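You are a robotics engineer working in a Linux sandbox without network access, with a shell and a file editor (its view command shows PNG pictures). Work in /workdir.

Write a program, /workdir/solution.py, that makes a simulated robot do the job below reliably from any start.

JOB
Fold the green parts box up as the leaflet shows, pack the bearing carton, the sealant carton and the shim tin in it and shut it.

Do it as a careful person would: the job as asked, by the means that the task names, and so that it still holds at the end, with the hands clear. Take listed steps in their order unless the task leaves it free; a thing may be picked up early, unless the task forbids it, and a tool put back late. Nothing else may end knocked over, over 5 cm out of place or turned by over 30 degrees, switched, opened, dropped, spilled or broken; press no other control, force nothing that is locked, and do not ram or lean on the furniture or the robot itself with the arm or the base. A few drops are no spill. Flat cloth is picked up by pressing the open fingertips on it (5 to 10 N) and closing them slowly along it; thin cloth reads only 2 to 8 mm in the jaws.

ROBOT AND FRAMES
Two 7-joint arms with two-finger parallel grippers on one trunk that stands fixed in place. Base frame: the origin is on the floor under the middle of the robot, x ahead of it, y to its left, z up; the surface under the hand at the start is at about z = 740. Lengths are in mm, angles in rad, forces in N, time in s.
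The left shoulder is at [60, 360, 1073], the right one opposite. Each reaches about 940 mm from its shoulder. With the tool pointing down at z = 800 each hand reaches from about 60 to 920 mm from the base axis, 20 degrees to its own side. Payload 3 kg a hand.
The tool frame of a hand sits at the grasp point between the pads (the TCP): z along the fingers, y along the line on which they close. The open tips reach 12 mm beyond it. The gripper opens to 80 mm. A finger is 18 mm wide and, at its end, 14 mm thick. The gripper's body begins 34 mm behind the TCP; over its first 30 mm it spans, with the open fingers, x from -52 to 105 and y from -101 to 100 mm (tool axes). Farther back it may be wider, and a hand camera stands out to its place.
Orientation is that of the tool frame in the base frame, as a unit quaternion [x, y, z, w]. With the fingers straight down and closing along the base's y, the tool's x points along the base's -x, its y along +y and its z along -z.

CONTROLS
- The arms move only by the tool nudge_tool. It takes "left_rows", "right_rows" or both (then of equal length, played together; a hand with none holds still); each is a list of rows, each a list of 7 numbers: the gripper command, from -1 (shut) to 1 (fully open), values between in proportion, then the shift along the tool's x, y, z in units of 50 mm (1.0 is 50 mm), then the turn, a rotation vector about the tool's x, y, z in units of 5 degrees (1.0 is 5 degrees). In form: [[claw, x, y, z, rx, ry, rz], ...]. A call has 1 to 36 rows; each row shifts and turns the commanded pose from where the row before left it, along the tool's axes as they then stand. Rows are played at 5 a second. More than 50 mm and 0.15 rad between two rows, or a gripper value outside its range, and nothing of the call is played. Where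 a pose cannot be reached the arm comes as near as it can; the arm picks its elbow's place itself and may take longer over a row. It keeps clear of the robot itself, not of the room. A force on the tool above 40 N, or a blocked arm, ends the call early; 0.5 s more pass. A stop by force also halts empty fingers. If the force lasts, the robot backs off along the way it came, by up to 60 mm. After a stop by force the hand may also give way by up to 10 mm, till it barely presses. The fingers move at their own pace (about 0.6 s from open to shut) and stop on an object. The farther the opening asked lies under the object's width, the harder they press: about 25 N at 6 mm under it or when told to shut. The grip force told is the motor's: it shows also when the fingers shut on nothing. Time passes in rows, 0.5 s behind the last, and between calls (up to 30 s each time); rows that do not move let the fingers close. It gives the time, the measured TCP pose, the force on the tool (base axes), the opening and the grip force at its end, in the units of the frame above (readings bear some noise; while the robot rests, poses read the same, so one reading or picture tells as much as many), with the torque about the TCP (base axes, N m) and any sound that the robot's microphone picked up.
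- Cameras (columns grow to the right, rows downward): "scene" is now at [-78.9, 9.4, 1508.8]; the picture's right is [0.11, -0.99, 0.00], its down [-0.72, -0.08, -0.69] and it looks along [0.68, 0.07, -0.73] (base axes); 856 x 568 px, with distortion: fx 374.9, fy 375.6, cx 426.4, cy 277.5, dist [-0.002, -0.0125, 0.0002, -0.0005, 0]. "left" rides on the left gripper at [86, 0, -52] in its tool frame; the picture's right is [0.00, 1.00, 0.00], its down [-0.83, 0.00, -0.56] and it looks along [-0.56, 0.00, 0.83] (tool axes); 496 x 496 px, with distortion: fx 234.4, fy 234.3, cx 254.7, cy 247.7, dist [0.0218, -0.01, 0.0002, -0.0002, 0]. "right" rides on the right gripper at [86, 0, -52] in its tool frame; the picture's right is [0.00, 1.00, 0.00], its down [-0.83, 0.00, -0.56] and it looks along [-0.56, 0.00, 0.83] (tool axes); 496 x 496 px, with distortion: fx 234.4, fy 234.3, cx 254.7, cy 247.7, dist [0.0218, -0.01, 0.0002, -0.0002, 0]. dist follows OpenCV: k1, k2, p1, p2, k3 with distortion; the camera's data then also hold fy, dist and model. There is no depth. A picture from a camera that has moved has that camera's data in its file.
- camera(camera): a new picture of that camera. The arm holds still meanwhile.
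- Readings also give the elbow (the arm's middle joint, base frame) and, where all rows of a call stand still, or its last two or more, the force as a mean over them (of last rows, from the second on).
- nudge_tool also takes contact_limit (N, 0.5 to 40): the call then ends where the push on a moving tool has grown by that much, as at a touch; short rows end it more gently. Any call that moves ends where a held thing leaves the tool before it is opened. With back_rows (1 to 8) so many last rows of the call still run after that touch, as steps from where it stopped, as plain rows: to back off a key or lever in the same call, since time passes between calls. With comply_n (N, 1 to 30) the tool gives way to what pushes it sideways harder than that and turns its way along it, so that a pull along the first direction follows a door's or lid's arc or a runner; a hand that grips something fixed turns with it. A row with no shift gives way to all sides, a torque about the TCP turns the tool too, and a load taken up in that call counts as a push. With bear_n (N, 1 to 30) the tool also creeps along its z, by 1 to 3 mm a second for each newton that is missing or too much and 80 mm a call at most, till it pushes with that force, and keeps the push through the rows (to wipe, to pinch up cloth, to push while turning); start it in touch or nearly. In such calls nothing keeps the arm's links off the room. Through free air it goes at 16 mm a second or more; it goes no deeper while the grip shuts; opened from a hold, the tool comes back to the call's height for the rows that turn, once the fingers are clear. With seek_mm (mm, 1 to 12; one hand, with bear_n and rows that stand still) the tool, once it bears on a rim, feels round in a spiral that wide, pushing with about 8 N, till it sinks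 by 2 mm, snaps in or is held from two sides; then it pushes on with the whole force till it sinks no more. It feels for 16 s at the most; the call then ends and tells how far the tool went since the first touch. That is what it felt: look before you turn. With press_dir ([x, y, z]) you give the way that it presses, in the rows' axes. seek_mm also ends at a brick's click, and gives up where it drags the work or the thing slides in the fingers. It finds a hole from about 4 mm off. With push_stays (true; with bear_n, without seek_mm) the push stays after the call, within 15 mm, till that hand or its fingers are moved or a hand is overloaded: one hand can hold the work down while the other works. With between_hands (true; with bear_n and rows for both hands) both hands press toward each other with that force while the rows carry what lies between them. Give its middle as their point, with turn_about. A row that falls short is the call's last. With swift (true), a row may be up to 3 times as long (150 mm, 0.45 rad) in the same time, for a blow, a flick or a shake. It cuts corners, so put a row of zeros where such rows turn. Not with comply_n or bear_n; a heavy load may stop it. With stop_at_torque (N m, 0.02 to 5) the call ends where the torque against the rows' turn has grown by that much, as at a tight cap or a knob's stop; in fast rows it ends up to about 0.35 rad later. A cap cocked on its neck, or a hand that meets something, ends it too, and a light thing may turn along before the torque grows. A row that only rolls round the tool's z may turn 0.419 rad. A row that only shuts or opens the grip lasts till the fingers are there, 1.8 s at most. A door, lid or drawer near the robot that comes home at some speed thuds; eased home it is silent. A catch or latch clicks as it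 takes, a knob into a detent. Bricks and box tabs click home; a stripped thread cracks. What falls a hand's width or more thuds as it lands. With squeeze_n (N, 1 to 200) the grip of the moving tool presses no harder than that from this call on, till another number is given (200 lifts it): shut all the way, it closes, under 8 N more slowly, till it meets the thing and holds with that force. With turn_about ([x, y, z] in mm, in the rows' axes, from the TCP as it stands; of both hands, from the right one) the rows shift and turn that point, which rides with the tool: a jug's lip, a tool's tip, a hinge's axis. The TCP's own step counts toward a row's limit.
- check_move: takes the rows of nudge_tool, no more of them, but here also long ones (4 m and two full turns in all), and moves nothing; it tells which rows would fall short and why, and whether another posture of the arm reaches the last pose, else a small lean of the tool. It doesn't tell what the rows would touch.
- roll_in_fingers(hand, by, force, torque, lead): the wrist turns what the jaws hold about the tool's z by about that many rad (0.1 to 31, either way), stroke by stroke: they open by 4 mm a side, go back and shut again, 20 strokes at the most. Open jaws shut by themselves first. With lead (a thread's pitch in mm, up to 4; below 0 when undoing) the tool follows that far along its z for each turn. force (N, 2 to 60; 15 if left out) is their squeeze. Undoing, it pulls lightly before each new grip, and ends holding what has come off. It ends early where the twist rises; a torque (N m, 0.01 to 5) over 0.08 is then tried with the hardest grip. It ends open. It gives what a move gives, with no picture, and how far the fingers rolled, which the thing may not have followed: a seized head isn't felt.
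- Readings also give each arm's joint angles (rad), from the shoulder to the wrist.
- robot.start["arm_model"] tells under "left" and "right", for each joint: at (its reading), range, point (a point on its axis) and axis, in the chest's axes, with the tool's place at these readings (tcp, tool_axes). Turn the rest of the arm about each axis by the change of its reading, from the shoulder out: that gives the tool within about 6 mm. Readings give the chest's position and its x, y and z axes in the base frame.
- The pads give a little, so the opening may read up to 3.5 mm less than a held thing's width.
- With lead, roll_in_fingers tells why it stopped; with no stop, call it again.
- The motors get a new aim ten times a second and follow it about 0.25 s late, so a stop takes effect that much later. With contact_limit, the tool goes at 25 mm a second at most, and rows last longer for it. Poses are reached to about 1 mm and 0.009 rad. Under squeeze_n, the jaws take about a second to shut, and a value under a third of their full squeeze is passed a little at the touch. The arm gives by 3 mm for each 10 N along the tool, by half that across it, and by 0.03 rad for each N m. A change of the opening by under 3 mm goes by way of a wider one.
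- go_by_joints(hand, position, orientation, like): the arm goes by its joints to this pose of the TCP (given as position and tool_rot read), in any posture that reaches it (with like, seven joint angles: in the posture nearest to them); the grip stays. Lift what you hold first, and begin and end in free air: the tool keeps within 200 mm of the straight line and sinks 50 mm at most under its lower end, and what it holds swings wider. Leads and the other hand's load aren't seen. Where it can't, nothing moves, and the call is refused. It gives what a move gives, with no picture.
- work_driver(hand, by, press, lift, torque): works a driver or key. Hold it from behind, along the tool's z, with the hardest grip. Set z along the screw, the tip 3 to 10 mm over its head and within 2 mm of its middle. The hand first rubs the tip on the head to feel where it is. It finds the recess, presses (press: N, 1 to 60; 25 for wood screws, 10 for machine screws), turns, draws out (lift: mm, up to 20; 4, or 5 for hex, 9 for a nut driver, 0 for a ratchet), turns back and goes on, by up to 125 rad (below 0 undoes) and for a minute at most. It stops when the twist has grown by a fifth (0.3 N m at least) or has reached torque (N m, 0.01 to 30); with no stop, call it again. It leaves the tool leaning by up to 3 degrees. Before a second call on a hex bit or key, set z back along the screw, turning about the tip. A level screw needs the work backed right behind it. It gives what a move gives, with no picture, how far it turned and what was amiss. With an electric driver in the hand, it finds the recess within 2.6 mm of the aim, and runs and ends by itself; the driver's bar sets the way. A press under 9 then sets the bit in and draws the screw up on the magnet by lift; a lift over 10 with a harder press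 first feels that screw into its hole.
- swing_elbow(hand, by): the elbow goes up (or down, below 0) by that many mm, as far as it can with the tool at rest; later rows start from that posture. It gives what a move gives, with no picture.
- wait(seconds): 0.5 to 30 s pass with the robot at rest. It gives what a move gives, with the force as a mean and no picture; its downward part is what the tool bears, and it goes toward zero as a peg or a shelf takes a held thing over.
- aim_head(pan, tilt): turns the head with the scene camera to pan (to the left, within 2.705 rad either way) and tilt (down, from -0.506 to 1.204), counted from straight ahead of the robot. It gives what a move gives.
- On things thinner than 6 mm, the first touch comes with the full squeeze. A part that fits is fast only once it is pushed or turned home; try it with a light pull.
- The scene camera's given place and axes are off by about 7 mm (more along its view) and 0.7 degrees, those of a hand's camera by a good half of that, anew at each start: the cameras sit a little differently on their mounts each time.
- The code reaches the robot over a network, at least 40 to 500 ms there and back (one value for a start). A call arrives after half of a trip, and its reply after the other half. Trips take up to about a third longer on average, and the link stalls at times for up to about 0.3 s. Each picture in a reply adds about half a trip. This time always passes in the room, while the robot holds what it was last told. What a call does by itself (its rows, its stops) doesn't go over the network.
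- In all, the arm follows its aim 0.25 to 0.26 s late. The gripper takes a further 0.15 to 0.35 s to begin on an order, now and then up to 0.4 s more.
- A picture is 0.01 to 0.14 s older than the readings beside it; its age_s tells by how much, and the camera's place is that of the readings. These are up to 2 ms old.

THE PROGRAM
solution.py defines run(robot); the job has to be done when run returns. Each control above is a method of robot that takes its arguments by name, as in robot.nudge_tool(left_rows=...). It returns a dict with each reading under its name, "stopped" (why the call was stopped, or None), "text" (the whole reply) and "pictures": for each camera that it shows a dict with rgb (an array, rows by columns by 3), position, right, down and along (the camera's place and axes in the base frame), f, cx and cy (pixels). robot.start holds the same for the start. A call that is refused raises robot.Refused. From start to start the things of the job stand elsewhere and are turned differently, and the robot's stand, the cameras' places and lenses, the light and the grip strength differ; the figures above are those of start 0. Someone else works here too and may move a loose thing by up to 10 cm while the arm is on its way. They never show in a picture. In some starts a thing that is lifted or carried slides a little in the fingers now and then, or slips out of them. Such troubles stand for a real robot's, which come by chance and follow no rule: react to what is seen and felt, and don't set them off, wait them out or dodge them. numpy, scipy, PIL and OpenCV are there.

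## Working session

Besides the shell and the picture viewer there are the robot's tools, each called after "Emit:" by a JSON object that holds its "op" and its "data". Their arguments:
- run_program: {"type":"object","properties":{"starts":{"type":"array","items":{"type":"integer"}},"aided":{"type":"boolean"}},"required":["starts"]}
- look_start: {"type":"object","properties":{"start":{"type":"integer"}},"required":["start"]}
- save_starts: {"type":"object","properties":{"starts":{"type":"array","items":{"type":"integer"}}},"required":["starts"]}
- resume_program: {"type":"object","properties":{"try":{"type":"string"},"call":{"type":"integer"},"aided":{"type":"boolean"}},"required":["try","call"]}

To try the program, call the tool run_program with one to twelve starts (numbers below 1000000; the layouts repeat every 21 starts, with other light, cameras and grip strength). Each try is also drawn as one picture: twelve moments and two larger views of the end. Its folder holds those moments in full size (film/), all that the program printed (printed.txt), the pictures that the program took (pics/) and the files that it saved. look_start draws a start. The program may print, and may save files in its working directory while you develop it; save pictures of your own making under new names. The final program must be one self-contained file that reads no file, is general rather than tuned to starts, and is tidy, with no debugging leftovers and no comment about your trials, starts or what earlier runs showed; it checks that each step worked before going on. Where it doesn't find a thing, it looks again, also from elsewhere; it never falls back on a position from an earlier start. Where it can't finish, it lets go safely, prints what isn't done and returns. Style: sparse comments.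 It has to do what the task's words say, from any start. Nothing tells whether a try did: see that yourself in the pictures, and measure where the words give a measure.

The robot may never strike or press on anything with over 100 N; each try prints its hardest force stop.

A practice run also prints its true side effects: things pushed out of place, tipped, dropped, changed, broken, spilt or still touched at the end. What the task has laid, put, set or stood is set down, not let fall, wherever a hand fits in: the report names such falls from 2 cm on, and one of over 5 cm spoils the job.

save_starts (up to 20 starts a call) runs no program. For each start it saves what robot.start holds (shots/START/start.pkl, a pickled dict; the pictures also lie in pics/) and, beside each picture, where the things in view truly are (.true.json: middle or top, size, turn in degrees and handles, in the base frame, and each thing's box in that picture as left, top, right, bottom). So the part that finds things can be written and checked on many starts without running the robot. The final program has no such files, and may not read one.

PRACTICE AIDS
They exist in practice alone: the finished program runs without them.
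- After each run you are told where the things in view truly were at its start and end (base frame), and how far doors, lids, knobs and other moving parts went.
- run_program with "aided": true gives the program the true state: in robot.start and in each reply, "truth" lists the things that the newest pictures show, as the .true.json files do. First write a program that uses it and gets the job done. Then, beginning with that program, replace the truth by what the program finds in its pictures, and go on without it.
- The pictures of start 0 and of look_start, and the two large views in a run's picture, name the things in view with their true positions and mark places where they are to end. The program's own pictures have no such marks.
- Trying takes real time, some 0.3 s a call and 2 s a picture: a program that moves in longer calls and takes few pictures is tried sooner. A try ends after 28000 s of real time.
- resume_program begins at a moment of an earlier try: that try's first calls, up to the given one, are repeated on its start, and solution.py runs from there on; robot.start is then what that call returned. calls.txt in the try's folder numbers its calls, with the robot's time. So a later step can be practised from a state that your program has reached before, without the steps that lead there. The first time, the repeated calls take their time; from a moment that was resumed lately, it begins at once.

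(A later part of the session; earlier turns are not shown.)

Emit:
{"op": "run_program", "data": {"starts": [10,5,3,18,0,12], "aided": true}}

```text
start 10: the program ran to its end; ended at 679 s after 256 calls; force stops 0; side effects: none; picture: runs/038_start10/film.png
truly, at the start (base frame, mm): green parts box middle [645.0, 199.0, 741.0], turned -2.0 degrees; bearing carton middle [709.0, -209.0, 749.0], turned -118.0 degrees; green parts box inside top [645.0, 200.0, 743.0], turned -2.0 degrees; sealant carton middle [870.0, -15.0, 750.0], turned 166.0 degrees; shim tin middle [820.0, -253.0, 749.0], turned -165.0 degrees; green parts box left side middle [527.0, 203.0, 741.0], turned to -0.0 degrees (shut 90.0, open 0.0); green parts box left back ear middle [532.0, 325.0, 741.0], turned to 0.0 degrees (shut 90.0, open 0.0); green parts box left front ear middle [523.0, 81.0, 741.0], turned to -0.0 degrees (shut 90.0, open 0.0); green parts box back wall middle [650.0, 322.0, 741.0], turned to -0.0 degrees (shut 90.0, open 0.0); green parts box front wall middle [641.0, 76.0, 741.0], turned to -0.0 degrees (shut 90.0, open 0.0); green parts box left lid wing middle [546.0, 447.0, 741.0], turned to 0.0 degrees (shut 90.0, open 0.0); green parts box wall top middle [640.0, 46.0, 741.0], turned to -0.0 degrees (shut 90.0, open 0.0); green parts box inner wall middle [639.0, 16.0, 741.0], turned to -0.0 degrees (shut 90.0, open 0.0); green parts box lid middle [654.0, 440.0, 741.0], turned to 0.0 degrees (shut 90.0, open 0.0); green parts box right side middle [763.0, 195.0, 741.0], turned to 0.0 degrees (shut 90.0, open 0.0); green parts box right back ear middle [768.0, 317.0, 741.0], turned to 0.0 degrees (shut 90.0, open 0.0)
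truly, at the end (base frame, mm): green parts box middle [642.0, -35.0, 742.0], turned -3.0 degrees; bearing carton middle [709.0, -209.0, 749.0], turned -118.0 degrees; green parts box inside top [642.0, -33.0, 743.0], turned -3.0 degrees; sealant carton middle [826.0, -186.0, 750.0], turned -179.0 degrees; shim tin middle [820.0, -253.0, 749.0], turned -165.0 degrees; green parts box wall top middle [637.0, -128.0, 795.0], turned to 85.5 degrees (shut 90.0, open 0.0); green parts box inner wall middle [637.0, -124.0, 769.0], turned to 93.7 degrees (shut 90.0, open 0.0); green parts box front wall middle [637.0, -132.0, 768.0], turned to 89.5 degrees (shut 90.0, open 0.0); green parts box right front ear middle [699.0, -131.0, 768.0], turned to 89.6 degrees (shut 90.0, open 0.0); green parts box left front ear middle [574.0, -125.0, 768.0], turned to 89.6 degrees (shut 90.0, open 0.0); green parts box lid middle [654.0, 206.0, 741.0], turned to 0.0 degrees (shut 90.0, open 0.0); green parts box right side middle [733.0, -40.0, 768.0], turned to 89.1 degrees (shut 90.0, open 0.0); green parts box left side middle [550.0, -30.0, 768.0], turned to 89.1 degrees (shut 90.0, open 0.0); green parts box left lid wing middle [546.0, 215.0, 742.0], turned to 0.1 degrees (shut 90.0, open 0.0); green parts box left back ear middle [584.0, 65.0, 768.0], turned to 83.6 degrees (shut 90.0, open 0.0); green parts box right back ear middle [709.0, 59.0, 768.0], turned to 81.8 degrees (shut 90.0, open 0.0)
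truly, parts that move: green parts box left side turns from 90 (shut) to 0 (open) degrees: -0 at the start, -0 to 147.6 on the way, 89.1 at the end; green parts box left back ear turns from 90 (shut) to 0 (open) degrees: 0 at the start, -31 to 145.9 on the way, 83.6 at the end; green parts box left front ear turns from 90 (shut) to 0 (open) degrees: -0 at the start, -30.4 to 143.4 on the way, 89.6 at the end; green parts box back wall turns from 90 (shut) to 0 (open) degrees: -0 at the start, -1.6 to 1.3 on the way, -0 at the end; green parts box front wall turns from 90 (shut) to 0 (open) degrees: -0 at the start, -0 to 90.9 on the way, 89.5 at the end; green parts box left lid wing turns from 90 (shut) to 0 (open) degrees: 0 at the start, 0 to 0.1 on the way, 0.1 at the end; green parts box wall top turns from 90 (shut) to 0 (open) degrees: -0 at the start, -0.7 to 88.9 on the way, 85.5 at the end; green parts box inner wall turns from 90 (shut) to 0 (open) degrees: -0 at the start, -0.3 to 121.1 on the way, 93.7 at the end
7] IW=90/92
t555 L11 q0.92 [638.9 -34.1  -2.5] err [-1.1  0.9  0.5] WT=92/86
  ! t572 left hand out of reach, approached as far as the arm can: row 4 (row 4: the arm would meet the other arm; short by 11.0 mm and 0.017 rad)
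  ! t573 left hand out of reach, approached as far as the arm can: row 2 (row 2: the arm would meet the other arm; short by 4.0 mm and 0.0 rad)
  MISS [('fold_flap', 692), ('lift_flap', 683), ('prise', 652), ('fly', 211)]
  ! t574 left hand out of reach, approached as far as the arm can: row 1 (row 1: the arm would meet the other arm; short by 20.0 mm and 0.0 rad)
t584 L12 q0.90 [639.7 -34.1  -2.5] err [-0.3  0.9  0.5] WT=93/86 LLW=0/0
  ! t602 left hand out of reach, approached as far as the arm can: row 4 (row 4: the arm would meet the other arm; short by 14.0 mm and 0.017 rad)
  ! t603 left hand out of reach, approached as far as the arm can: row 2 (row 2: the arm would meet the other arm; short by 4.0 mm and 0.0 rad)
  MISS [('fold_flap', 692), ('lift_flap', 683), ('prise', 652), ('fly', 211)]
  ! t604 left hand out of reach, approached as far as the arm can: row 1 (row 1: the arm would meet the other arm; short by 16.0 mm and 0.0 rad)
t614 L13 q0.90 [640.  -34.   -2.6] err [-1.   1.   0.4] WT=94/86 LLW=0/0
  ! t632 left hand out of reach, approached as far as the arm can: row 4 (row 4: the arm would meet the other arm; short by 13.0 mm and 0.017 rad)
  ! t634 left hand out of reach, approached as far as the arm can: row 2 (row 2: the arm would meet the other arm; short by 4.0 mm and 0.0 rad)
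  MISS [('fold_flap', 692), ('lift_flap', 683), ('prise', 652), ('fly', 211)]
  ! t634 left hand out of reach, approached as far as the arm can: row 1 (row 1: the arm would meet the other arm; short by 22.0 mm and 0.0 rad)
t645 L14 q0.88 [640.6 -33.7  -2.7] err [-0.4  1.3  0.3] WT=95/86 LLW=0/0
  ! t662 left hand out of reach, approached as far as the arm can: row 4 (row 4: the arm would meet the other arm; short by 13.0 mm and 0.017 rad)
  ! t663 left hand out of reach, approached as far as the arm can: row 2 (row 2: the arm would meet the other arm; short by 4.0 mm and 0.0 rad)
  MISS [('fold_flap', 692), ('lift_flap', 683), ('prise', 652), ('fly', 211)]
  ! t664 left hand out of reach, approached as far as the arm can: row 1 (row 1: the arm would meet the other arm; short by 21.0 mm and 0.0 rad)
t674 L15 q0.87 [641.1 -33.8  -2.7] err [-0.9  1.2  0.3] WT=95/86 LLW=0/0
Not done: fold the box, pack it, shut it (folding a wing up did not work).

start 5: the program ran to its end; ended at 766 s after 295 calls; force stops 0; side effects: none; picture: runs/038_start5/film.png
truly, at the start (base frame, mm): green parts box middle [704.0, 273.0, 741.0], turned 19.0 degrees; bearing carton middle [578.0, 50.0, 749.0], turned -155.0 degrees; green parts box inside top [704.0, 274.0, 743.0], turned 19.0 degrees; sealant carton middle [726.0, -88.0, 750.0], turned 59.0 degrees; shim tin middle [903.0, -90.0, 749.0], turned -134.0 degrees; green parts box left back ear middle [552.0, 350.0, 741.0], turned to 0.0 degrees (shut 90.0, open 0.0); green parts box left lid wing middle [522.0, 468.0, 741.0], turned to 0.0 degrees (shut 90.0, open 0.0); green parts box back wall middle [664.0, 389.0, 741.0], turned to -0.0 degrees (shut 90.0, open 0.0); green parts box left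 side middle [593.0, 234.0, 741.0], turned to 0.0 degrees (shut 90.0, open 0.0); green parts box lid middle [625.0, 500.0, 741.0], turned to 0.0 degrees (shut 90.0, open 0.0); green parts box left front ear middle [633.0, 118.0, 741.0], turned to -0.0 degrees (shut 90.0, open 0.0); green parts box right back ear middle [775.0, 427.0, 741.0], turned to 0.0 degrees (shut 90.0, open 0.0); green parts box lid flap middle [588.0, 608.0, 741.0], turned to 0.0 degrees (shut 90.0, open 0.0); green parts box inner wall middle [764.0, 100.0, 741.0], turned to -0.0 degrees (shut 90.0, open 0.0); green parts box right lid wing middle [726.0, 539.0, 741.0], turned to 0.0 degrees (shut 90.0, open 0.0); green parts box right side middle [816.0, 311.0, 741.0], turned to 0.0 degrees (shut 90.0, open 0.0)
truly, at the end (base frame, mm): green parts box middle [642.0, -35.0, 742.0], turned -3.0 degrees; bearing carton middle [695.0, -246.0, 749.0], turned -180.0 degrees; green parts box inside top [642.0, -33.0, 743.0], turned -3.0 degrees; sealant carton middle [612.0, -235.0, 750.0], turned 90.0 degrees; shim tin middle [792.0, -247.0, 749.0], turned -146.0 degrees; green parts box wall top middle [637.0, -128.0, 795.0], turned to 81.3 degrees (shut 90.0, open 0.0); green parts box inner wall middle [638.0, -124.0, 769.0], turned to 97.8 degrees (shut 90.0, open 0.0); green parts box front wall middle [637.0, -132.0, 768.0], turned to 89.5 degrees (shut 90.0, open 0.0); green parts box left front ear middle [575.0, -125.0, 769.0], turned to 89.6 degrees (shut 90.0, open 0.0); green parts box right front ear middle [700.0, -131.0, 769.0], turned to 89.6 degrees (shut 90.0, open 0.0); green parts box lid middle [654.0, 206.0, 741.0], turned to 0.0 degrees (shut 90.0, open 0.0); green parts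 box left side middle [550.0, -30.0, 768.0], turned to 88.9 degrees (shut 90.0, open 0.0); green parts box right side middle [734.0, -39.0, 768.0], turned to 88.9 degrees (shut 90.0, open 0.0); green parts box right lid wing middle [762.0, 204.0, 742.0], turned to 0.2 degrees (shut 90.0, open 0.0); green parts box right back ear middle [710.0, 58.0, 769.0], turned to 83.8 degrees (shut 90.0, open 0.0); green parts box left back ear middle [584.0, 66.0, 769.0], turned to 81.6 degrees (shut 90.0, open 0.0)
truly, parts that move: green parts box left back ear turns from 90 (shut) to 0 (open) degrees: 0 at the start, -25.9 to 142.1 on the way, 81.6 at the end; green parts box left lid wing turns from 90 (shut) to 0 (open) degrees: 0 at the start, 0 to 0.1 on the way, 0.1 at the end; green parts box back wall turns from 90 (shut) to 0 (open) degrees: -0 at the start, -1.3 to 0.4 on the way, -0 at the end; green parts box left side turns from 90 (shut) to 0 (open) degrees: 0 at the start, 0 to 145.6 on the way, 88.9 at the end; green parts box lid turns from 90 (shut) to 0 (open) degrees: 0 at the start, -0.4 to 0.5 on the way, 0 at the end; green parts box left front ear turns from 90 (shut) to 0 (open) degrees: -0 at the start, -26 to 142.2 on the way, 89.6 at the end; green parts box right back ear turns from 90 (shut) to 0 (open) degrees: 0 at the start, -28.1 to 146 on the way, 83.8 at the end; green parts box lid flap turns from 90 (shut) to 0 (open) degrees: 0 at the start, -0.1 to 0.1 on the way, 0.1 at the end
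-3. ] err [ 0.6 -0.2 -0. ] WT=92/81 IW=90/98
  ! t661 left hand out of reach, approached as far as the arm can: row 4 (row 4: the arm would meet the other arm; short by 13.0 mm and 0.017 rad)
  ! t662 left hand out of reach, approached as far as the arm can: row 3 (row 3: the arm would meet the other arm; short by 4.0 mm and 0.0 rad)
  MISS [('fold_flap', 692), ('lift_flap', 683), ('prise', 652), ('fly', 211)]
  ! t664 left hand out of reach, approached as far as the arm can: row 1 (row 1: the arm would meet the other arm; short by 23.0 mm and 0.0 rad)
t673 L11 q0.89 [641.1 -34.6  -3.1] err [ 1.1  0.4 -0.1] WT=92/81 IW=90/98 LLW=0
  ! t690 left hand out of reach, approached as far as the arm can: row 4 (row 4: the arm would meet the other arm; short by 11.0 mm and 0.017 rad)
  ! t692 left hand out of reach, approached as far as the arm can: row 2 (row 2: the arm would meet the other arm; short by 3.0 mm and 0.0 rad)
  MISS [('fold_flap', 692), ('lift_flap', 683), ('prise', 652), ('fly', 211)]
  ! t693 left hand out of reach, approached as far as the arm can: row 1 (row 1: the arm would meet the other arm; short by 17.0 mm and 0.0 rad)
t702 L12 q0.89 [641.9 -34.8  -3. ] err [ 0.9  0.2 -0. ] WT=93/81 IW=90/98 LLW=0/0
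  ! t719 left hand out of reach, approached as far as the arm can: row 4 (row 4: the arm would meet the other arm; short by 15.0 mm and 0.017 rad)
  ! t721 left hand out of reach, approached as far as the arm can: row 2 (row 2: the arm would meet the other arm; short by 4.0 mm and 0.0 rad)
  MISS [('fold_flap', 692), ('lift_flap', 683), ('prise', 652), ('fly', 211)]
  ! t722 left hand out of reach, approached as far as the arm can: row 1 (row 1: the arm would meet the other arm; short by 14.0 mm and 0.0 rad)
t731 L13 q0.90 [642.3 -34.5  -3.1] err [ 0.3  0.5 -0.1] WT=94/81 IW=90/98 LLW=0
  ! t748 left hand out of reach, approached as far as the arm can: row 4 (row 4: the arm would meet the other arm; short by 13.0 mm and 0.017 rad)
  ! t750 left hand out of reach, approached as far as the arm can: row 2 (row 2: the arm would meet the other arm; short by 4.0 mm and 0.0 rad)
  MISS [('fold_flap', 692), ('lift_flap', 683), ('prise', 652), ('fly', 211)]
  ! t751 left hand out of reach, approached as far as the arm can: row 1 (row 1: the arm would meet the other arm; short by 18.0 mm and 0.0 rad)
t760 L14 q0.90 [642.8 -34.6  -3.1] err [ 0.8  0.4 -0.1] WT=95/81 IW=90/98 LLW=0/0
Not done: fold the box, pack it, shut it (folding a wing up did not work).

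start 3: the program ran to its end; ended at 708 s after 315 calls; force stops 0; side effects: none; picture: runs/038_start3/film.png
truly, at the start (base frame, mm): green parts box middle [713.0, 41.0, 741.0], turned -1.0 degrees; bearing carton middle [582.0, -162.0, 749.0], turned 28.0 degrees; green parts box inside top [713.0, 43.0, 743.0], turned -1.0 degrees; sealant carton middle [629.0, -271.0, 750.0], turned 36.0 degrees; shim tin middle [930.0, -207.0, 749.0], turned -5.0 degrees; green parts box left back ear middle [597.0, 165.0, 741.0], turned to 0.0 degrees (shut 90.0, open 0.0); green parts box left side middle [595.0, 42.0, 741.0], turned to 0.0 degrees (shut 90.0, open 0.0); green parts box left lid wing middle [608.0, 287.0, 741.0], turned to 0.0 degrees (shut 90.0, open 0.0); green parts box back wall middle [715.0, 164.0, 741.0], turned to -0.0 degrees (shut 90.0, open 0.0); green parts box inner wall middle [711.0, -142.0, 741.0], turned to -0.0 degrees (shut 90.0, open 0.0); green parts box left front ear middle [594.0, -80.0, 741.0], turned to -0.0 degrees (shut 90.0, open 0.0); selector rail middle [576.0, -625.0, 759.0], turned -90.0 degrees; selector rail middle [620.0, -625.0, 759.0], turned -90.0 degrees; green parts box lid middle [716.0, 282.0, 741.0], turned to 0.0 degrees (shut 90.0, open 0.0); green parts box wall top middle [712.0, -112.0, 741.0], turned to -0.0 degrees (shut 90.0, open 0.0); selector rail middle [664.0, -625.0, 759.0], turned -90.0 degrees
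truly, at the end (base frame, mm): green parts box middle [630.0, 214.0, 742.0], turned 4.0 degrees; bearing carton middle [743.0, -246.0, 749.0], turned -1.0 degrees; green parts box inside top [630.0, 216.0, 743.0], turned 4.0 degrees; sealant carton middle [629.0, -271.0, 750.0], turned 36.0 degrees; shim tin middle [839.0, -245.0, 749.0], turned -5.0 degrees; green parts box inner wall middle [642.0, 56.0, 781.0], turned to 57.0 degrees (shut 90.0, open 0.0); green parts box left front ear middle [573.0, 113.0, 770.0], turned to 82.2 degrees (shut 90.0, open 0.0); green parts box right front ear middle [701.0, 122.0, 770.0], turned to 82.1 degrees (shut 90.0, open 0.0); green parts box wall top middle [641.0, 63.0, 754.0], turned to 11.2 degrees (shut 90.0, open 0.0); green parts box front wall middle [639.0, 92.0, 747.0], turned to 12.0 degrees (shut 90.0, open 0.0); green parts box lid middle [613.0, 455.0, 741.0], turned to 0.0 degrees (shut 90.0, open 0.0); green parts box right back ear middle [687.0, 316.0, 770.0], turned to 81.2 degrees (shut 90.0, open 0.0); green parts box left side middle [538.0, 208.0, 768.0], turned to 86.7 degrees (shut 90.0, open 0.0); green parts box left back ear middle [560.0, 307.0, 770.0], turned to 81.8 degrees (shut 90.0, open 0.0); green parts box right side middle [723.0, 221.0, 768.0], turned to 87.0 degrees (shut 90.0, open 0.0); green parts box back wall middle [622.0, 337.0, 742.0], turned to -0.0 degrees (shut 90.0, open 0.0)
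truly, parts that move: green parts box left back ear turns from 90 (shut) to 0 (open) degrees: 0 at the start, -28 to 144 on the way, 81.8 at the end; green parts box left side turns from 90 (shut) to 0 (open) degrees: 0 at the start, 0 to 146.9 on the way, 86.7 at the end; green parts box left lid wing turns from 90 (shut) to 0 (open) degrees: 0 at the start, 0 to 0.1 on the way, 0.1 at the end; green parts box back wall turns from 90 (shut) to 0 (open) degrees: -0 at the start, -0.5 to 0.9 on the way, -0 at the end; green parts box inner wall turns from 90 (shut) to 0 (open) degrees: -0 at the start, -0.2 to 103.1 on the way, 57 at the end; green parts box left front ear turns from 90 (shut) to 0 (open) degrees: -0 at the start, -28.1 to 144 on the way, 82.2 at the end; green parts box lid turns from 90 (shut) to 0 (open) degrees: 0 at the start, -0.1 to 0.7 on the way, 0 at the end; green parts box wall top turns from 90 (shut) to 0 (open) degrees: -0 at the start, -0.5 to 49.8 on the way, 11.2 at the end
t13 L1 q0.98 [713.1  40.8  -0.5] err [ 0.1 -0.2  0.5] 
  mounts [-1.47, 1.41, -1.24, -0.21, -0.28, 0.1] [3.97, 1.32, -4.05, 0.06, -0.25, -0.32]
t39 take bear right [ 581.4 -162.1  760.5] lean [-0. -0.] 51.8
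  brought True [ 744.  -246.   760.5]
  off bearing carton [ 4.1 -1.1 -0.3]
t71 take shim right [ 923.8 -207.4  759.4] lean [-35.   0.] 52.1
  brought True [ 834.  -246.   759.4]
t96 L2 q0.98 [713.4  40.9  -0.5] err [ 0.4 -0.1  0.5] 
t112 L3 q0.98 [639.7 129.4  -2.1] err [-0.3 -0.6 -0.1] 
t170 L4 q0.95 [641.2 127.9   2. ] err [ 0.2 -0.1 -0. ] LS=86/86
t229 L5 q0.92 [638.  128.4   3.6] err [-0.   0.4  0.6] RS=87/87
t282 L6 q0.92 [637.4 128.1   3.8] err [-0.6  0.1 -0.2] LBE=82/83 RBE=82/82
t343 L7 q0.92 [637.6 128.1   3.7] err [-0.4  0.1 -0.3] LFE=81/83 RFE=82/83
t389 L8 q0.90 [637.5 127.9   3.6] err [-0.5 -1.1  0.6] FW=37/38
  lean 15 z762.6 w28.3 0  lean 26 z762.2 w27.9 0  lean 34 z761.8 w27.8 0  lean 34 z761.7 w27.8 0  lean 33 z761.6 w27.8 0  lean 32 z761.5 w27.7 0t466 L9 q0.87 [635.4 146.    3.9] err [ 0.4 -0.  -0.1] WT=35/27 IW=50/59 LFE=90/84 RFE=90/84
  FIX inner
  lean 14 z760.1 w2.8 0  lean 25 z758.2 w2.8 0  lean 30 z758.1 w2.8 0  lean 33 z758.0 w2.8 0  lean 38 z758.0 w2.8 0  lean 34 z758.0 w2.8 0t551 L10 q0.90 [631.1 207.7   4. ] err [ 0.1 -0.3  0. ] WT=44/16 IW=31/59
  FIX top
  FIX inner
  lean 10 z758.3 w0.0 0  lean 22 z755.8 w0.0 0  lean 29 z755.6 w0.0 0  lean 35 z755.5 w0.0 0  lean 35 z755.5 w0.0 0  lean 35 z755.5 w0.0 0t628 L11 q0.83 [630.4 209.8   3.9] err [-0.6 -0.2 -0.1] FW=21/12 WT=44/13 IW=39/59
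  FIX top
  FIX inner
  lean 9 z757.3 w0.0 0  lean 21 z755.4 w0.0 0  lean 31 z755.3 w0.0 0  lean 34 z755.2 w0.0 0  lean 36 z755.2 w0.0 0  lean 36 z755.2 w0.0 0t702 L12 q0.84 [630.1 214.3   4.2] err [0.1 0.3 0.2] WT=44/11 IW=33/57
  FIX top
  FIX inner
Not done: fold the box, pack it, shut it (locking the front wall did not work).

start 18: the program ran to its end; ended at 82 s after 40 calls; force stops 0; side effects: none; picture: runs/038_start18/film.png
truly, at the start (base frame, mm): green parts box middle [662.0, 396.0, 741.0], turned -1.0 degrees; bearing carton middle [882.0, -38.0, 749.0], turned 172.0 degrees; green parts box inside top [662.0, 397.0, 743.0], turned -1.0 degrees; sealant carton middle [604.0, -45.0, 750.0], turned -19.0 degrees; shim tin middle [777.0, 24.0, 749.0], turned -44.0 degrees; green parts box left front ear middle [543.0, 275.0, 741.0], turned to -0.0 degrees (shut 90.0, open 0.0); green parts box left side middle [544.0, 397.0, 741.0], turned to 0.0 degrees (shut 90.0, open 0.0); green parts box front wall middle [661.0, 272.0, 741.0], turned to -0.0 degrees (shut 90.0, open 0.0); green parts box wall top middle [660.0, 243.0, 741.0], turned to -0.0 degrees (shut 90.0, open 0.0); green parts box left back ear middle [546.0, 520.0, 741.0], turned to 0.0 degrees (shut 90.0, open 0.0); green parts box inner wall middle [660.0, 213.0, 741.0], turned to -0.0 degrees (shut 90.0, open 0.0); green parts box back wall middle [664.0, 519.0, 741.0], turned to -0.0 degrees (shut 90.0, open 0.0); green parts box right front ear middle [779.0, 271.0, 741.0], turned to -0.0 degrees (shut 90.0, open 0.0); green parts box right side middle [781.0, 394.0, 741.0], turned to 0.0 degrees (shut 90.0, open 0.0)
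truly, at the end (base frame, mm): green parts box middle [662.0, 396.0, 741.0], turned -1.0 degrees; bearing carton middle [757.0, -246.0, 749.0], turned -179.0 degrees; green parts box inside top [662.0, 397.0, 743.0], turned -1.0 degrees; sealant carton middle [604.0, -45.0, 750.0], turned -19.0 degrees; shim tin middle [777.0, 24.0, 749.0], turned -44.0 degrees; green parts box left side middle [544.0, 397.0, 741.0], turned to 0.0 degrees (shut 90.0, open 0.0); green parts box left front ear middle [543.0, 275.0, 741.0], turned to -0.0 degrees (shut 90.0, open 0.0); green parts box left back ear middle [546.0, 520.0, 741.0], turned to 0.0 degrees (shut 90.0, open 0.0); selector rail middle [664.0, -475.0, 759.0], turned -90.0 degrees; green parts box front wall middle [661.0, 272.0, 741.0], turned to -0.0 degrees (shut 90.0, open 0.0); selector rail middle [620.0, -475.0, 759.0], turned -90.0 degrees; green parts box wall top middle [660.0, 243.0, 741.0], turned to -0.0 degrees (shut 90.0, open 0.0); green parts box back wall middle [664.0, 519.0, 741.0], turned to -0.0 degrees (shut 90.0, open 0.0); green parts box inner wall middle [660.0, 213.0, 741.0], turned to -0.0 degrees (shut 90.0, open 0.0); selector rail middle [576.0, -475.0, 759.0], turned -90.0 degrees; green parts box right side middle [781.0, 394.0, 741.0], turned to 0.0 degrees (shut 90.0, open 0.0)
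truly, parts that move: green parts box left front ear turns from 90 (shut) to 0 (open) degrees: -0 at the start, -0 to -0 on the way, -0 at the end; green parts box left side turns from 90 (shut) to 0 (open) degrees: 0 at the start, 0 to 0 on the way, 0 at the end; green parts box front wall turns from 90 (shut) to 0 (open) degrees: -0 at the start, -0 to -0 on the way, -0 at the end; green parts box wall top turns from 90 (shut) to 0 (open) degrees: -0 at the start, -0 to -0 on the way, -0 at the end; green parts box left back ear turns from 90 (shut) to 0 (open) degrees: 0 at the start, 0 to 0 on the way, 0 at the end; green parts box inner wall turns from 90 (shut) to 0 (open) degrees: -0 at the start, -0 to -0 on the way, -0 at the end; green parts box back wall turns from 90 (shut) to 0 (open) degrees: -0 at the start, -0 to -0 on the way, -0 at the end; green parts box right front ear turns from 90 (shut) to 0 (open) degrees: -0 at the start, -0 to -0 on the way, -0 at the end
t16 L1 q0.86 [663.  396.5  -1. ] err [1.  0.5 0. ] 
  mounts [-3.0, -0.21, -4.7, 0.05, 0.15, -0.49] [2.35, 5.24, -8.66, -0.12, 0.24, -0.72]
  unseen sealant carton 0.49 [604.0, -45.0, 750.0]
  unseen sealant carton 0.00 [604.0, -45.0, 750.0]
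  unseen sealant carton 0.00 [604.0, -45.0, 750.0]
t60 take bear right [869.1 -36.7 759.4] lean [-39.5   6.4] 52.0
  brought True [ 744.  -246.   759.4]
  ! t78 right hand out of reach, approached as far as the arm can: row 8 (row 8: joint 5, 6 at its end (1 is at the shoulder); short by 3.0 mm and 0.07 rad)
  ! t80 right hand out of reach, approached as far as the arm can: row 2 (row 2: joint 5, 6 at its end (1 is at the shoulder); short by 3.0 mm and 0.07 rad)
  MISS [('run', 1269), ('clear', 1187), ('find', 1059), ('fly', 211)]
  ! t82 right hand out of reach, approached as far as the arm can: row 1 (row 1: joint 5, 6 at its end (1 is at the shoulder); short by 17.0 mm and 0.0 rad)
Not done: fold the box, pack it, shut it (a move fell short).

start 0: the program ran to its end; ended at 106 s after 63 calls; force stops 0; side effects: none; picture: runs/038_start0/film.png
truly, at the start (base frame, mm): green parts box middle [683.0, 203.0, 741.0], turned -16.0 degrees; bearing carton middle [581.0, -30.0, 749.0], turned 120.0 degrees; green parts box inside top [684.0, 205.0, 743.0], turned -16.0 degrees; sealant carton middle [765.0, -95.0, 750.0], turned -109.0 degrees; shim tin middle [614.0, -155.0, 749.0], turned 31.0 degrees; green parts box left side middle [570.0, 235.0, 741.0], turned to 0.0 degrees (shut 90.0, open 0.0); green parts box left back ear middle [603.0, 353.0, 741.0], turned to 0.0 degrees (shut 90.0, open 0.0); green parts box left front ear middle [536.0, 118.0, 741.0], turned to -0.0 degrees (shut 90.0, open 0.0); green parts box inner wall middle [633.0, 28.0, 741.0], turned to -0.0 degrees (shut 90.0, open 0.0); green parts box back wall middle [717.0, 322.0, 741.0], turned to -0.0 degrees (shut 90.0, open 0.0); green parts box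 left lid wing middle [647.0, 468.0, 741.0], turned to 0.0 degrees (shut 90.0, open 0.0); green parts box wall top middle [641.0, 56.0, 741.0], turned to -0.0 degrees (shut 90.0, open 0.0); green parts box front wall middle [649.0, 85.0, 741.0], turned to -0.0 degrees (shut 90.0, open 0.0); green parts box right front ear middle [763.0, 53.0, 741.0], turned to -0.0 degrees (shut 90.0, open 0.0); green parts box lid middle [749.0, 435.0, 741.0], turned to 0.0 degrees (shut 90.0, open 0.0); selector rail middle [664.0, -525.0, 759.0], turned -90.0 degrees
truly, at the end (base frame, mm): green parts box middle [683.0, 203.0, 741.0], turned -16.0 degrees; bearing carton middle [581.0, -30.0, 749.0], turned 120.0 degrees; green parts box inside top [684.0, 205.0, 743.0], turned -16.0 degrees; sealant carton middle [672.0, -234.0, 750.0], turned -110.0 degrees; shim tin middle [791.0, -248.0, 749.0], turned 30.0 degrees; green parts box left back ear middle [603.0, 353.0, 741.0], turned to 0.0 degrees (shut 90.0, open 0.0); green parts box inner wall middle [633.0, 28.0, 741.0], turned to -0.0 degrees (shut 90.0, open 0.0); green parts box wall top middle [641.0, 56.0, 741.0], turned to -0.0 degrees (shut 90.0, open 0.0); green parts box right front ear middle [763.0, 53.0, 741.0], turned to -0.0 degrees (shut 90.0, open 0.0); green parts box front wall middle [649.0, 85.0, 741.0], turned to -0.0 degrees (shut 90.0, open 0.0); green parts box left lid wing middle [647.0, 468.0, 741.0], turned to 0.0 degrees (shut 90.0, open 0.0); green parts box left side middle [570.0, 235.0, 741.0], turned to 0.0 degrees (shut 90.0, open 0.0); green parts box back wall middle [717.0, 322.0, 741.0], turned to -0.0 degrees (shut 90.0, open 0.0); green parts box right side middle [797.0, 171.0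, 741.0], turned to 0.0 degrees (shut 90.0, open 0.0); green parts box left front ear middle [536.0, 118.0, 741.0], turned to -0.0 degrees (shut 90.0, open 0.0); green parts box lid middle [749.0, 435.0, 741.0], turned to 0.0 degrees (shut 90.0, open 0.0)
truly, parts that move: green parts box left side turns from 90 (shut) to 0 (open) degrees: 0 at the start, 0 to 0 on the way, 0 at the end; green parts box left back ear turns from 90 (shut) to 0 (open) degrees: 0 at the start, 0 to 0 on the way, 0 at the end; green parts box left front ear turns from 90 (shut) to 0 (open) degrees: -0 at the start, -0 to -0 on the way, -0 at the end; green parts box inner wall turns from 90 (shut) to 0 (open) degrees: -0 at the start, -0 to -0 on the way, -0 at the end; green parts box back wall turns from 90 (shut) to 0 (open) degrees: -0 at the start, -0 to -0 on the way, -0 at the end; green parts box left lid wing turns from 90 (shut) to 0 (open) degrees: 0 at the start, 0 to 0 on the way, 0 at the end; green parts box wall top turns from 90 (shut) to 0 (open) degrees: -0 at the start, -0 to -0 on the way, -0 at the end; green parts box front wall turns from 90 (shut) to 0 (open) degrees: -0 at the start, -0 to -0 on the way, -0 at the end
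t13 L1 q0.97 [684.1 203.7 -16. ] err [1.1 0.7 0. ] 
  mounts [2.32, 0.93, 2.45, 0.57, -0.09, -0.27] [2.59, 1.92, 6.77, -0.31, 0.3, -0.36]
  unseen bearing carton 0.00 [581.0, -30.0, 749.0]
  unseen bearing carton 0.00 [581.0, -30.0, 749.0]
t43 take seal right [766.7 -95.  760.5] lean [-0. -0.] 31.3
  brought True [ 672.  -234.   760.5]
  unseen bearing carton 0.00 [581.0, -30.0, 749.0]
  unseen bearing carton 0.00 [581.0, -30.0, 749.0]
t75 take shim right [ 615.6 -153.8  760.5] lean [-0. -0.] 52.3
  brought True [ 792.  -246.   760.5]
  unseen bearing carton 0.00 [581.0, -30.0, 749.0]
  unseen bearing carton 0.00 [581.0, -30.0, 749.0]
Not done: fold the box, pack it, shut it (there is no room to fold: the bearing carton could not be moved).

start 12: the program ran to its end; ended at 679 s after 291 calls; force stops 0; side effects: none; picture: runs/038_start12/film.png
truly, at the start (base frame, mm): green parts box middle [747.0, 283.0, 741.0], turned -5.0 degrees; bearing carton middle [616.0, -78.0, 749.0], turned -137.0 degrees; green parts box inside top [748.0, 285.0, 743.0], turned -5.0 degrees; sealant carton middle [755.0, -84.0, 750.0], turned -136.0 degrees; shim tin middle [756.0, 32.0, 749.0], turned 44.0 degrees; green parts box left side middle [630.0, 293.0, 741.0], turned to 0.0 degrees (shut 90.0, open 0.0); green parts box left back ear middle [640.0, 415.0, 741.0], turned to 0.0 degrees (shut 90.0, open 0.0); green parts box left front ear middle [620.0, 171.0, 741.0], turned to -0.0 degrees (shut 90.0, open 0.0); green parts box back wall middle [757.0, 406.0, 741.0], turned to -0.0 degrees (shut 90.0, open 0.0); green parts box left lid wing middle [660.0, 536.0, 741.0], turned to 0.0 degrees (shut 90.0, open 0.0); green parts box front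 wall middle [737.0, 161.0, 741.0], turned to -0.0 degrees (shut 90.0, open 0.0); green parts box wall top middle [735.0, 131.0, 741.0], turned to -0.0 degrees (shut 90.0, open 0.0); green parts box lid middle [767.0, 524.0, 741.0], turned to 0.0 degrees (shut 90.0, open 0.0); selector rail middle [664.0, -425.0, 759.0], turned -90.0 degrees; green parts box inner wall middle [733.0, 102.0, 741.0], turned to -0.0 degrees (shut 90.0, open 0.0); selector rail middle [620.0, -425.0, 759.0], turned -90.0 degrees
truly, at the end (base frame, mm): green parts box middle [644.0, -35.0, 742.0], turned -3.0 degrees; bearing carton middle [695.0, -246.0, 749.0], turned 179.0 degrees; green parts box inside top [644.0, -34.0, 743.0], turned -3.0 degrees; sealant carton middle [613.0, -236.0, 750.0], turned -90.0 degrees; shim tin middle [792.0, -247.0, 749.0], turned 44.0 degrees; green parts box wall top middle [638.0, -129.0, 795.0], turned to 79.0 degrees (shut 90.0, open 0.0); green parts box inner wall middle [639.0, -125.0, 770.0], turned to 100.1 degrees (shut 90.0, open 0.0); green parts box front wall middle [638.0, -132.0, 768.0], turned to 89.6 degrees (shut 90.0, open 0.0); green parts box left front ear middle [576.0, -125.0, 769.0], turned to 89.6 degrees (shut 90.0, open 0.0); green parts box right front ear middle [701.0, -132.0, 769.0], turned to 89.6 degrees (shut 90.0, open 0.0); green parts box lid middle [657.0, 206.0, 741.0], turned to 0.0 degrees (shut 90.0, open 0.0); green parts box left side middle [552.0, -30.0, 768.0], turned to 88.8 degrees (shut 90.0, open 0.0); green parts box right side middle [735.0, -40.0, 768.0], turned to 88.8 degrees (shut 90.0, open 0.0); green parts box left back ear middle [586.0, 65.0, 769.0], turned to 82.0 degrees (shut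 90.0, open 0.0); green parts box right back ear middle [712.0, 58.0, 769.0], turned to 81.9 degrees (shut 90.0, open 0.0); green parts box left lid wing middle [549.0, 215.0, 742.0], turned to 0.1 degrees (shut 90.0, open 0.0)
truly, parts that move: green parts box left side turns from 90 (shut) to 0 (open) degrees: 0 at the start, 0 to 146.7 on the way, 88.8 at the end; green parts box left back ear turns from 90 (shut) to 0 (open) degrees: 0 at the start, -27.9 to 143.9 on the way, 82 at the end; green parts box left front ear turns from 90 (shut) to 0 (open) degrees: -0 at the start, -27.9 to 143.7 on the way, 89.6 at the end; green parts box back wall turns from 90 (shut) to 0 (open) degrees: -0 at the start, -1.6 to 0.7 on the way, -0 at the end; green parts box left lid wing turns from 90 (shut) to 0 (open) degrees: 0 at the start, 0 to 0.1 on the way, 0.1 at the end; green parts box front wall turns from 90 (shut) to 0 (open) degrees: -0 at the start, -0 to 90.8 on the way, 89.6 at the end; green parts box wall top turns from 90 (shut) to 0 (open) degrees: -0 at the start, -0.5 to 82.2 on the way, 79 at the end; green parts box lid turns from 90 (shut) to 0 (open) degrees: 0 at the start, -0.6 to 0.5 on the way, 0 at the end
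 -2.8] err [-0.6  0.5  0.2] WT=90/79
  ! t584 left hand out of reach, approached as far as the arm can: row 4 (row 4: the arm would meet the other arm; short by 12.0 mm and 0.017 rad)
  ! t585 left hand out of reach, approached as far as the arm can: row 2 (row 2: the arm would meet the other arm; short by 4.0 mm and 0.0 rad)
  MISS [('fold_flap', 692), ('lift_flap', 683), ('prise', 652), ('fly', 211)]
  ! t586 left hand out of reach, approached as far as the arm can: row 1 (row 1: the arm would meet the other arm; short by 20.0 mm and 0.0 rad)
t596 L11 q0.94 [640.9 -33.6  -2.9] err [-0.1  0.4  0.1] WT=91/79 IW=96/100 LLW=0/0
  ! t611 left hand out of reach, approached as far as the arm can: row 4 (row 4: the arm would meet the other arm; short by 13.0 mm and 0.017 rad)
  ! t612 left hand out of reach, approached as far as the arm can: row 2 (row 2: the arm would meet the other arm; short by 4.0 mm and 0.0 rad)
  MISS [('fold_flap', 692), ('lift_flap', 683), ('prise', 652), ('fly', 211)]
  ! t613 left hand out of reach, approached as far as the arm can: row 1 (row 1: the arm would meet the other arm; short by 16.0 mm and 0.0 rad)
t622 L12 q0.94 [641.7 -33.4  -2.8] err [-0.3  0.6  0.2] WT=92/79 IW=95/100 LLW=0/0
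  ! t637 left hand out of reach, approached as far as the arm can: row 4 (row 4: the arm would meet the other arm; short by 13.0 mm and 0.017 rad)
  ! t638 left hand out of reach, approached as far as the arm can: row 2 (row 2: the arm would meet the other arm; short by 4.0 mm and 0.0 rad)
  MISS [('fold_flap', 692), ('lift_flap', 683), ('prise', 652), ('fly', 211)]
  ! t639 left hand out of reach, approached as far as the arm can: row 1 (row 1: the arm would meet the other arm; short by 17.0 mm and 0.0 rad)
t648 L13 q0.94 [642.3 -33.6  -3. ] err [-0.7  0.4  0. ] WT=92/79 IW=95/100 LLW=0/0
  ! t664 left hand out of reach, approached as far as the arm can: row 4 (row 4: the arm would meet the other arm; short by 13.0 mm and 0.017 rad)
  ! t665 left hand out of reach, approached as far as the arm can: row 2 (row 2: the arm would meet the other arm; short by 3.0 mm and 0.0 rad)
  MISS [('fold_flap', 692), ('lift_flap', 683), ('prise', 652), ('fly', 211)]
  ! t666 left hand out of reach, approached as far as the arm can: row 1 (row 1: the arm would meet the other arm; short by 19.0 mm and 0.0 rad)
t674 L14 q0.93 [642.9 -34.3  -3. ] err [-1.1  0.7 -0. ] WT=93/79 IW=94/100 LLW=0/0
Not done: fold the box, pack it, shut it (folding a wing up did not work).
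```

```bash
cd /workdir && for s in 10 5 12; do echo == $s; grep -v "meet the other\|MISS" runs/038_start$s/printed.txt | cut -c1-250 | head -32; done
```

```text
== 10
t16 L1 q0.96 [644.8 199.9  -1.9] err [-0.2  0.9  0.1] 
  mounts [1.36, -3.4, -0.37, -0.35, -0.29, -0.13] [0.42, 4.25, 1.68, 0.22, -0.31, 0.09]
t47 take seal right [829.8  -6.7 759.3] lean [-27.2   6.5] 31.4
  brought True [ 784.5 -186.   759.3]
t74 L2 q0.98 [644.7 199.7  -1.9] err [-0.3  0.7  0.1] 
t92 L3 q0.98 [639.3 130.6  -1.9] err [-0.7  0.6  0.1] 
t156 L4 q0.96 [640.4 129.3   1.2] err [-0.6  1.3  0.2] LS=87/87
t220 L5 q0.91 [636.7 130.2   3.1] err [-0.3  1.2  0.1] RS=86/86
t278 L6 q0.92 [637.9 130.    2.8] err [-1.1  1.  -0.2] LBE=83/85 RBE=80/83
t345 L7 q0.91 [638.4 130.3   2.7] err [-0.6  1.3  0.7] LFE=82/84 RFE=83/84
t396 L8 q0.76 [638.1 130.9   2.5] err [-0.9  0.9  0.5] FW=111/3 WT=17/-1 IW=6/-0
  FIX front
  FIX top
t450 L9 q0.89 [639.2 131.    2.5] err [-0.8  1.   0.5] FW=37/38
  lean 18 z764.8 w9.1 0  lean 26 z764.0 w9.1 0  ! t504 heard: click, click
  lean 30 z762.7 w9.6 2  lean 34 z762.5 w9.5 2t526 L10 q0.90 [637.  131.4   2.7] err [-1.   1.4  0.7] IW=90/92
t555 L11 q0.92 [638.9 -34.1  -2.5] err [-1.1  0.9  0.5] WT=92/86
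t584 L12 q0.90 [639.7 -34.1  -2.5] err [-0.3  0.9  0.5] WT=93/86 LLW=0/0
t614 L13 q0.90 [640.  -34.   -2.6] err [-1.   1.   0.4] WT=94/86 LLW=0/0
t645 L14 q0.88 [640.6 -33.7  -2.7] err [-0.4  1.3  0.3] WT=95/86 LLW=0/0
t674 L15 q0.87 [641.1 -33.8  -2.7] err [-0.9  1.2  0.3] WT=95/86 LLW=0/0
Not done: fold the box, pack it, shut it (folding a wing up did not work).
== 5
t17 L1 q0.98 [704.8 272.5  18.9] err [ 0.8 -0.5 -0.1] 
  mounts [-2.47, -3.11, 0.46, 0.08, 0.49, 0.16] [2.19, 0.68, -4.44, 0.09, 0.21, -0.22]
t48 take seal right [724.7 -87.3 760.5] lean [-0. -0.] 31.7
  brought True [ 612.  -234.   760.5]
t81 take bear right [576.9  49.9 760.5] lean [-0. -0.] 51.9
  brought False [ 696.  -246.   760.5]
t104 take bear right [580.6  41.9 760.5] lean [-0. -0.] 51.5
  brought True [ 696.  -246.   760.5]
t142 take shim right [896.6 -92.4 759.4] lean [-33.8  -9.1] 52.2
  brought False [ 786.2 -247.6  759.4]
t175 take shim right [895.7 -89.3 759.4] lean [-33.8  -9.1] 52.5
  brought True [ 786.2 -247.6  759.4]
t206 L2 q0.97 [704.8 272.6  18.9] err [ 0.8 -0.4 -0.1] 
t229 L3 q0.97 [642.1 129.2  -3. ] err [0.1 0.2 0. ] 
t292 L4 q0.92 [643.  127.1   0.8] err [-0.   0.1 -0.2] LS=86/86
t360 L5 q0.90 [640.7 127.8   2.2] err [ 0.7 -0.2 -0.8] RS=87/87
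t418 L6 q0.92 [639.6 127.6   2.6] err [ 0.6  0.6 -0.4] LBE=81/82 RBE=83/84
t484 L7 q0.89 [641.  128.    2.9] err [-0.  -0.  -0.1] LFE=80/82 RFE=83/84
t537 L8 q0.88 [641.6 127.8   2.8] err [ 0.6 -0.2 -0.2] FW=38/38
  lean 17 z764.6 w9.3 0  lean 25 z764.1 w9.4 0  ! t593 heard: click, click
  lean 31 z762.7 w9.5 2  lean 32 z762.5 w9.5 2t614 L9 q0.91 [641.  127.5   2.5] err [ 0.   0.5 -0.5] WT=91/83 IW=90/96
t644 L10 q0.88 [640.6 -35.2  -3. ] err [ 0.6 -0.2 -0. ] WT=92/81 IW=90/98
t673 L11 q0.89 [641.1 -34.6  -3.1] err [ 1.1  0.4 -0.1] WT=92/81 IW=90/98 LLW=0
t702 L12 q0.89 [641.9 -34.8  -3. ] err [ 0.9  0.2 -0. ] WT=93/81 IW=90/98 LLW=0/0
t731 L13 q0.90 [642.3 -34.5  -3.1] err [ 0.3  0.5 -0.1] WT=94/81 IW=90/98 LLW=0
t760 L14 q0.90 [642.8 -34.6  -3.1] err [ 0.8  0.4 -0.1] WT=95/81 IW=90/98 LLW=0/0
Not done: fold the box, pack it, shut it (folding a wing up did not work).
== 12
t14 L1 q0.96 [746.8 284.6  -4.5] err [-0.2  1.6  0.5] 
  mounts [3.17, 3.33, -1.92, -0.08, -0.16, -0.11] [-3.58, -2.18, 1.95, -0.16, -0.18, 0.53]
t42 take seal right [757.  -83.7 760.5] lean [-0. -0.] 31.3
  brought True [ 612.  -234.   760.5]
  unseen sealant carton 0.38 [613.0, -236.0, 750.0]
  off bearing carton [1.3 0.9 4.7]
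  unseen sealant carton 0.26 [613.0, -236.0, 750.0]
  unseen sealant carton 0.60 [613.0, -236.0, 750.0]
t82 take bear right [617.5 -77.6 760.5] lean [-0. -0.] 51.5
  brought True [ 696.  -246.   760.5]
  unseen sealant carton 0.43 [613.0, -236.0, 750.0]
  unseen sealant carton 0.26 [613.0, -236.0, 750.0]
  unseen sealant carton 0.62 [613.0, -236.0, 750.0]
t122 take shim right [758.4  33.5 757.9] lean [-5.  -8.7] 52.7
  brought True [ 792.  -246.   757.9]
  unseen sealant carton 0.42 [613.0, -236.0, 750.0]
  unseen sealant carton 0.25 [613.0, -236.0, 750.0]
  unseen sealant carton 0.60 [613.0, -236.0, 750.0]
t159 L2 q0.97 [746.8 284.3  -4.6] err [-0.2  1.3  0.4] 
t178 L3 q0.98 [639.  130.6  -2.4] err [-1.   0.6 -0.4] 
t239 L4 q0.95 [641.1 128.6   1.3] err [0.1 0.6 0.3] LS=86/86
t299 L5 q0.92 [638.3 129.5   2.9] err [-0.7  0.5 -0.1] RS=86/87
t354 L6 q0.93 [637.5 129.1   3.1] err [-0.5  0.1  0.1] LBE=81/83 RBE=80/83
t417 L7 q0.92 [638.4 129.7   3.1] err [-0.6  0.7  0.1] LFE=82/83 RFE=83/83
t466 L8 q0.93 [638.6 130.2   3.2] err [-0.4  1.2  0.2] FW=38/37
  lean 15 z764.7 w9.1 0  lean 24 z764.4 w9.2 0  lean 29 z762.8 w9.1 0  ! t524 heard: click, click
  lean 34 z762.6 w9.1 2t542 L9 q0.95 [635.6 130.1   3. ] err [-0.4  1.1  0. ] WT=91/81 IW=90/98
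  FIX inner
t569 L10 q0.94 [640.4 -33.5  -2.8] err [-0.6  0.5  0.2] WT=90/79
t596 L11 q0.94 [640.9 -33.6  -2.9] err [-0.1  0.4  0.1] WT=91/79 IW=96/100 LLW=0/0
t622 L12 q0.94 [641.7 -33.4  -2.8] err [-0.3  0.6  0.2] WT=92/79 IW=95/100 LLW=0/0
t648 L13 q0.94 [642.3 -33.6  -3. ] err [-0.7  0.4  0. ] WT=92/79 IW=95/100 LLW=0/0
```

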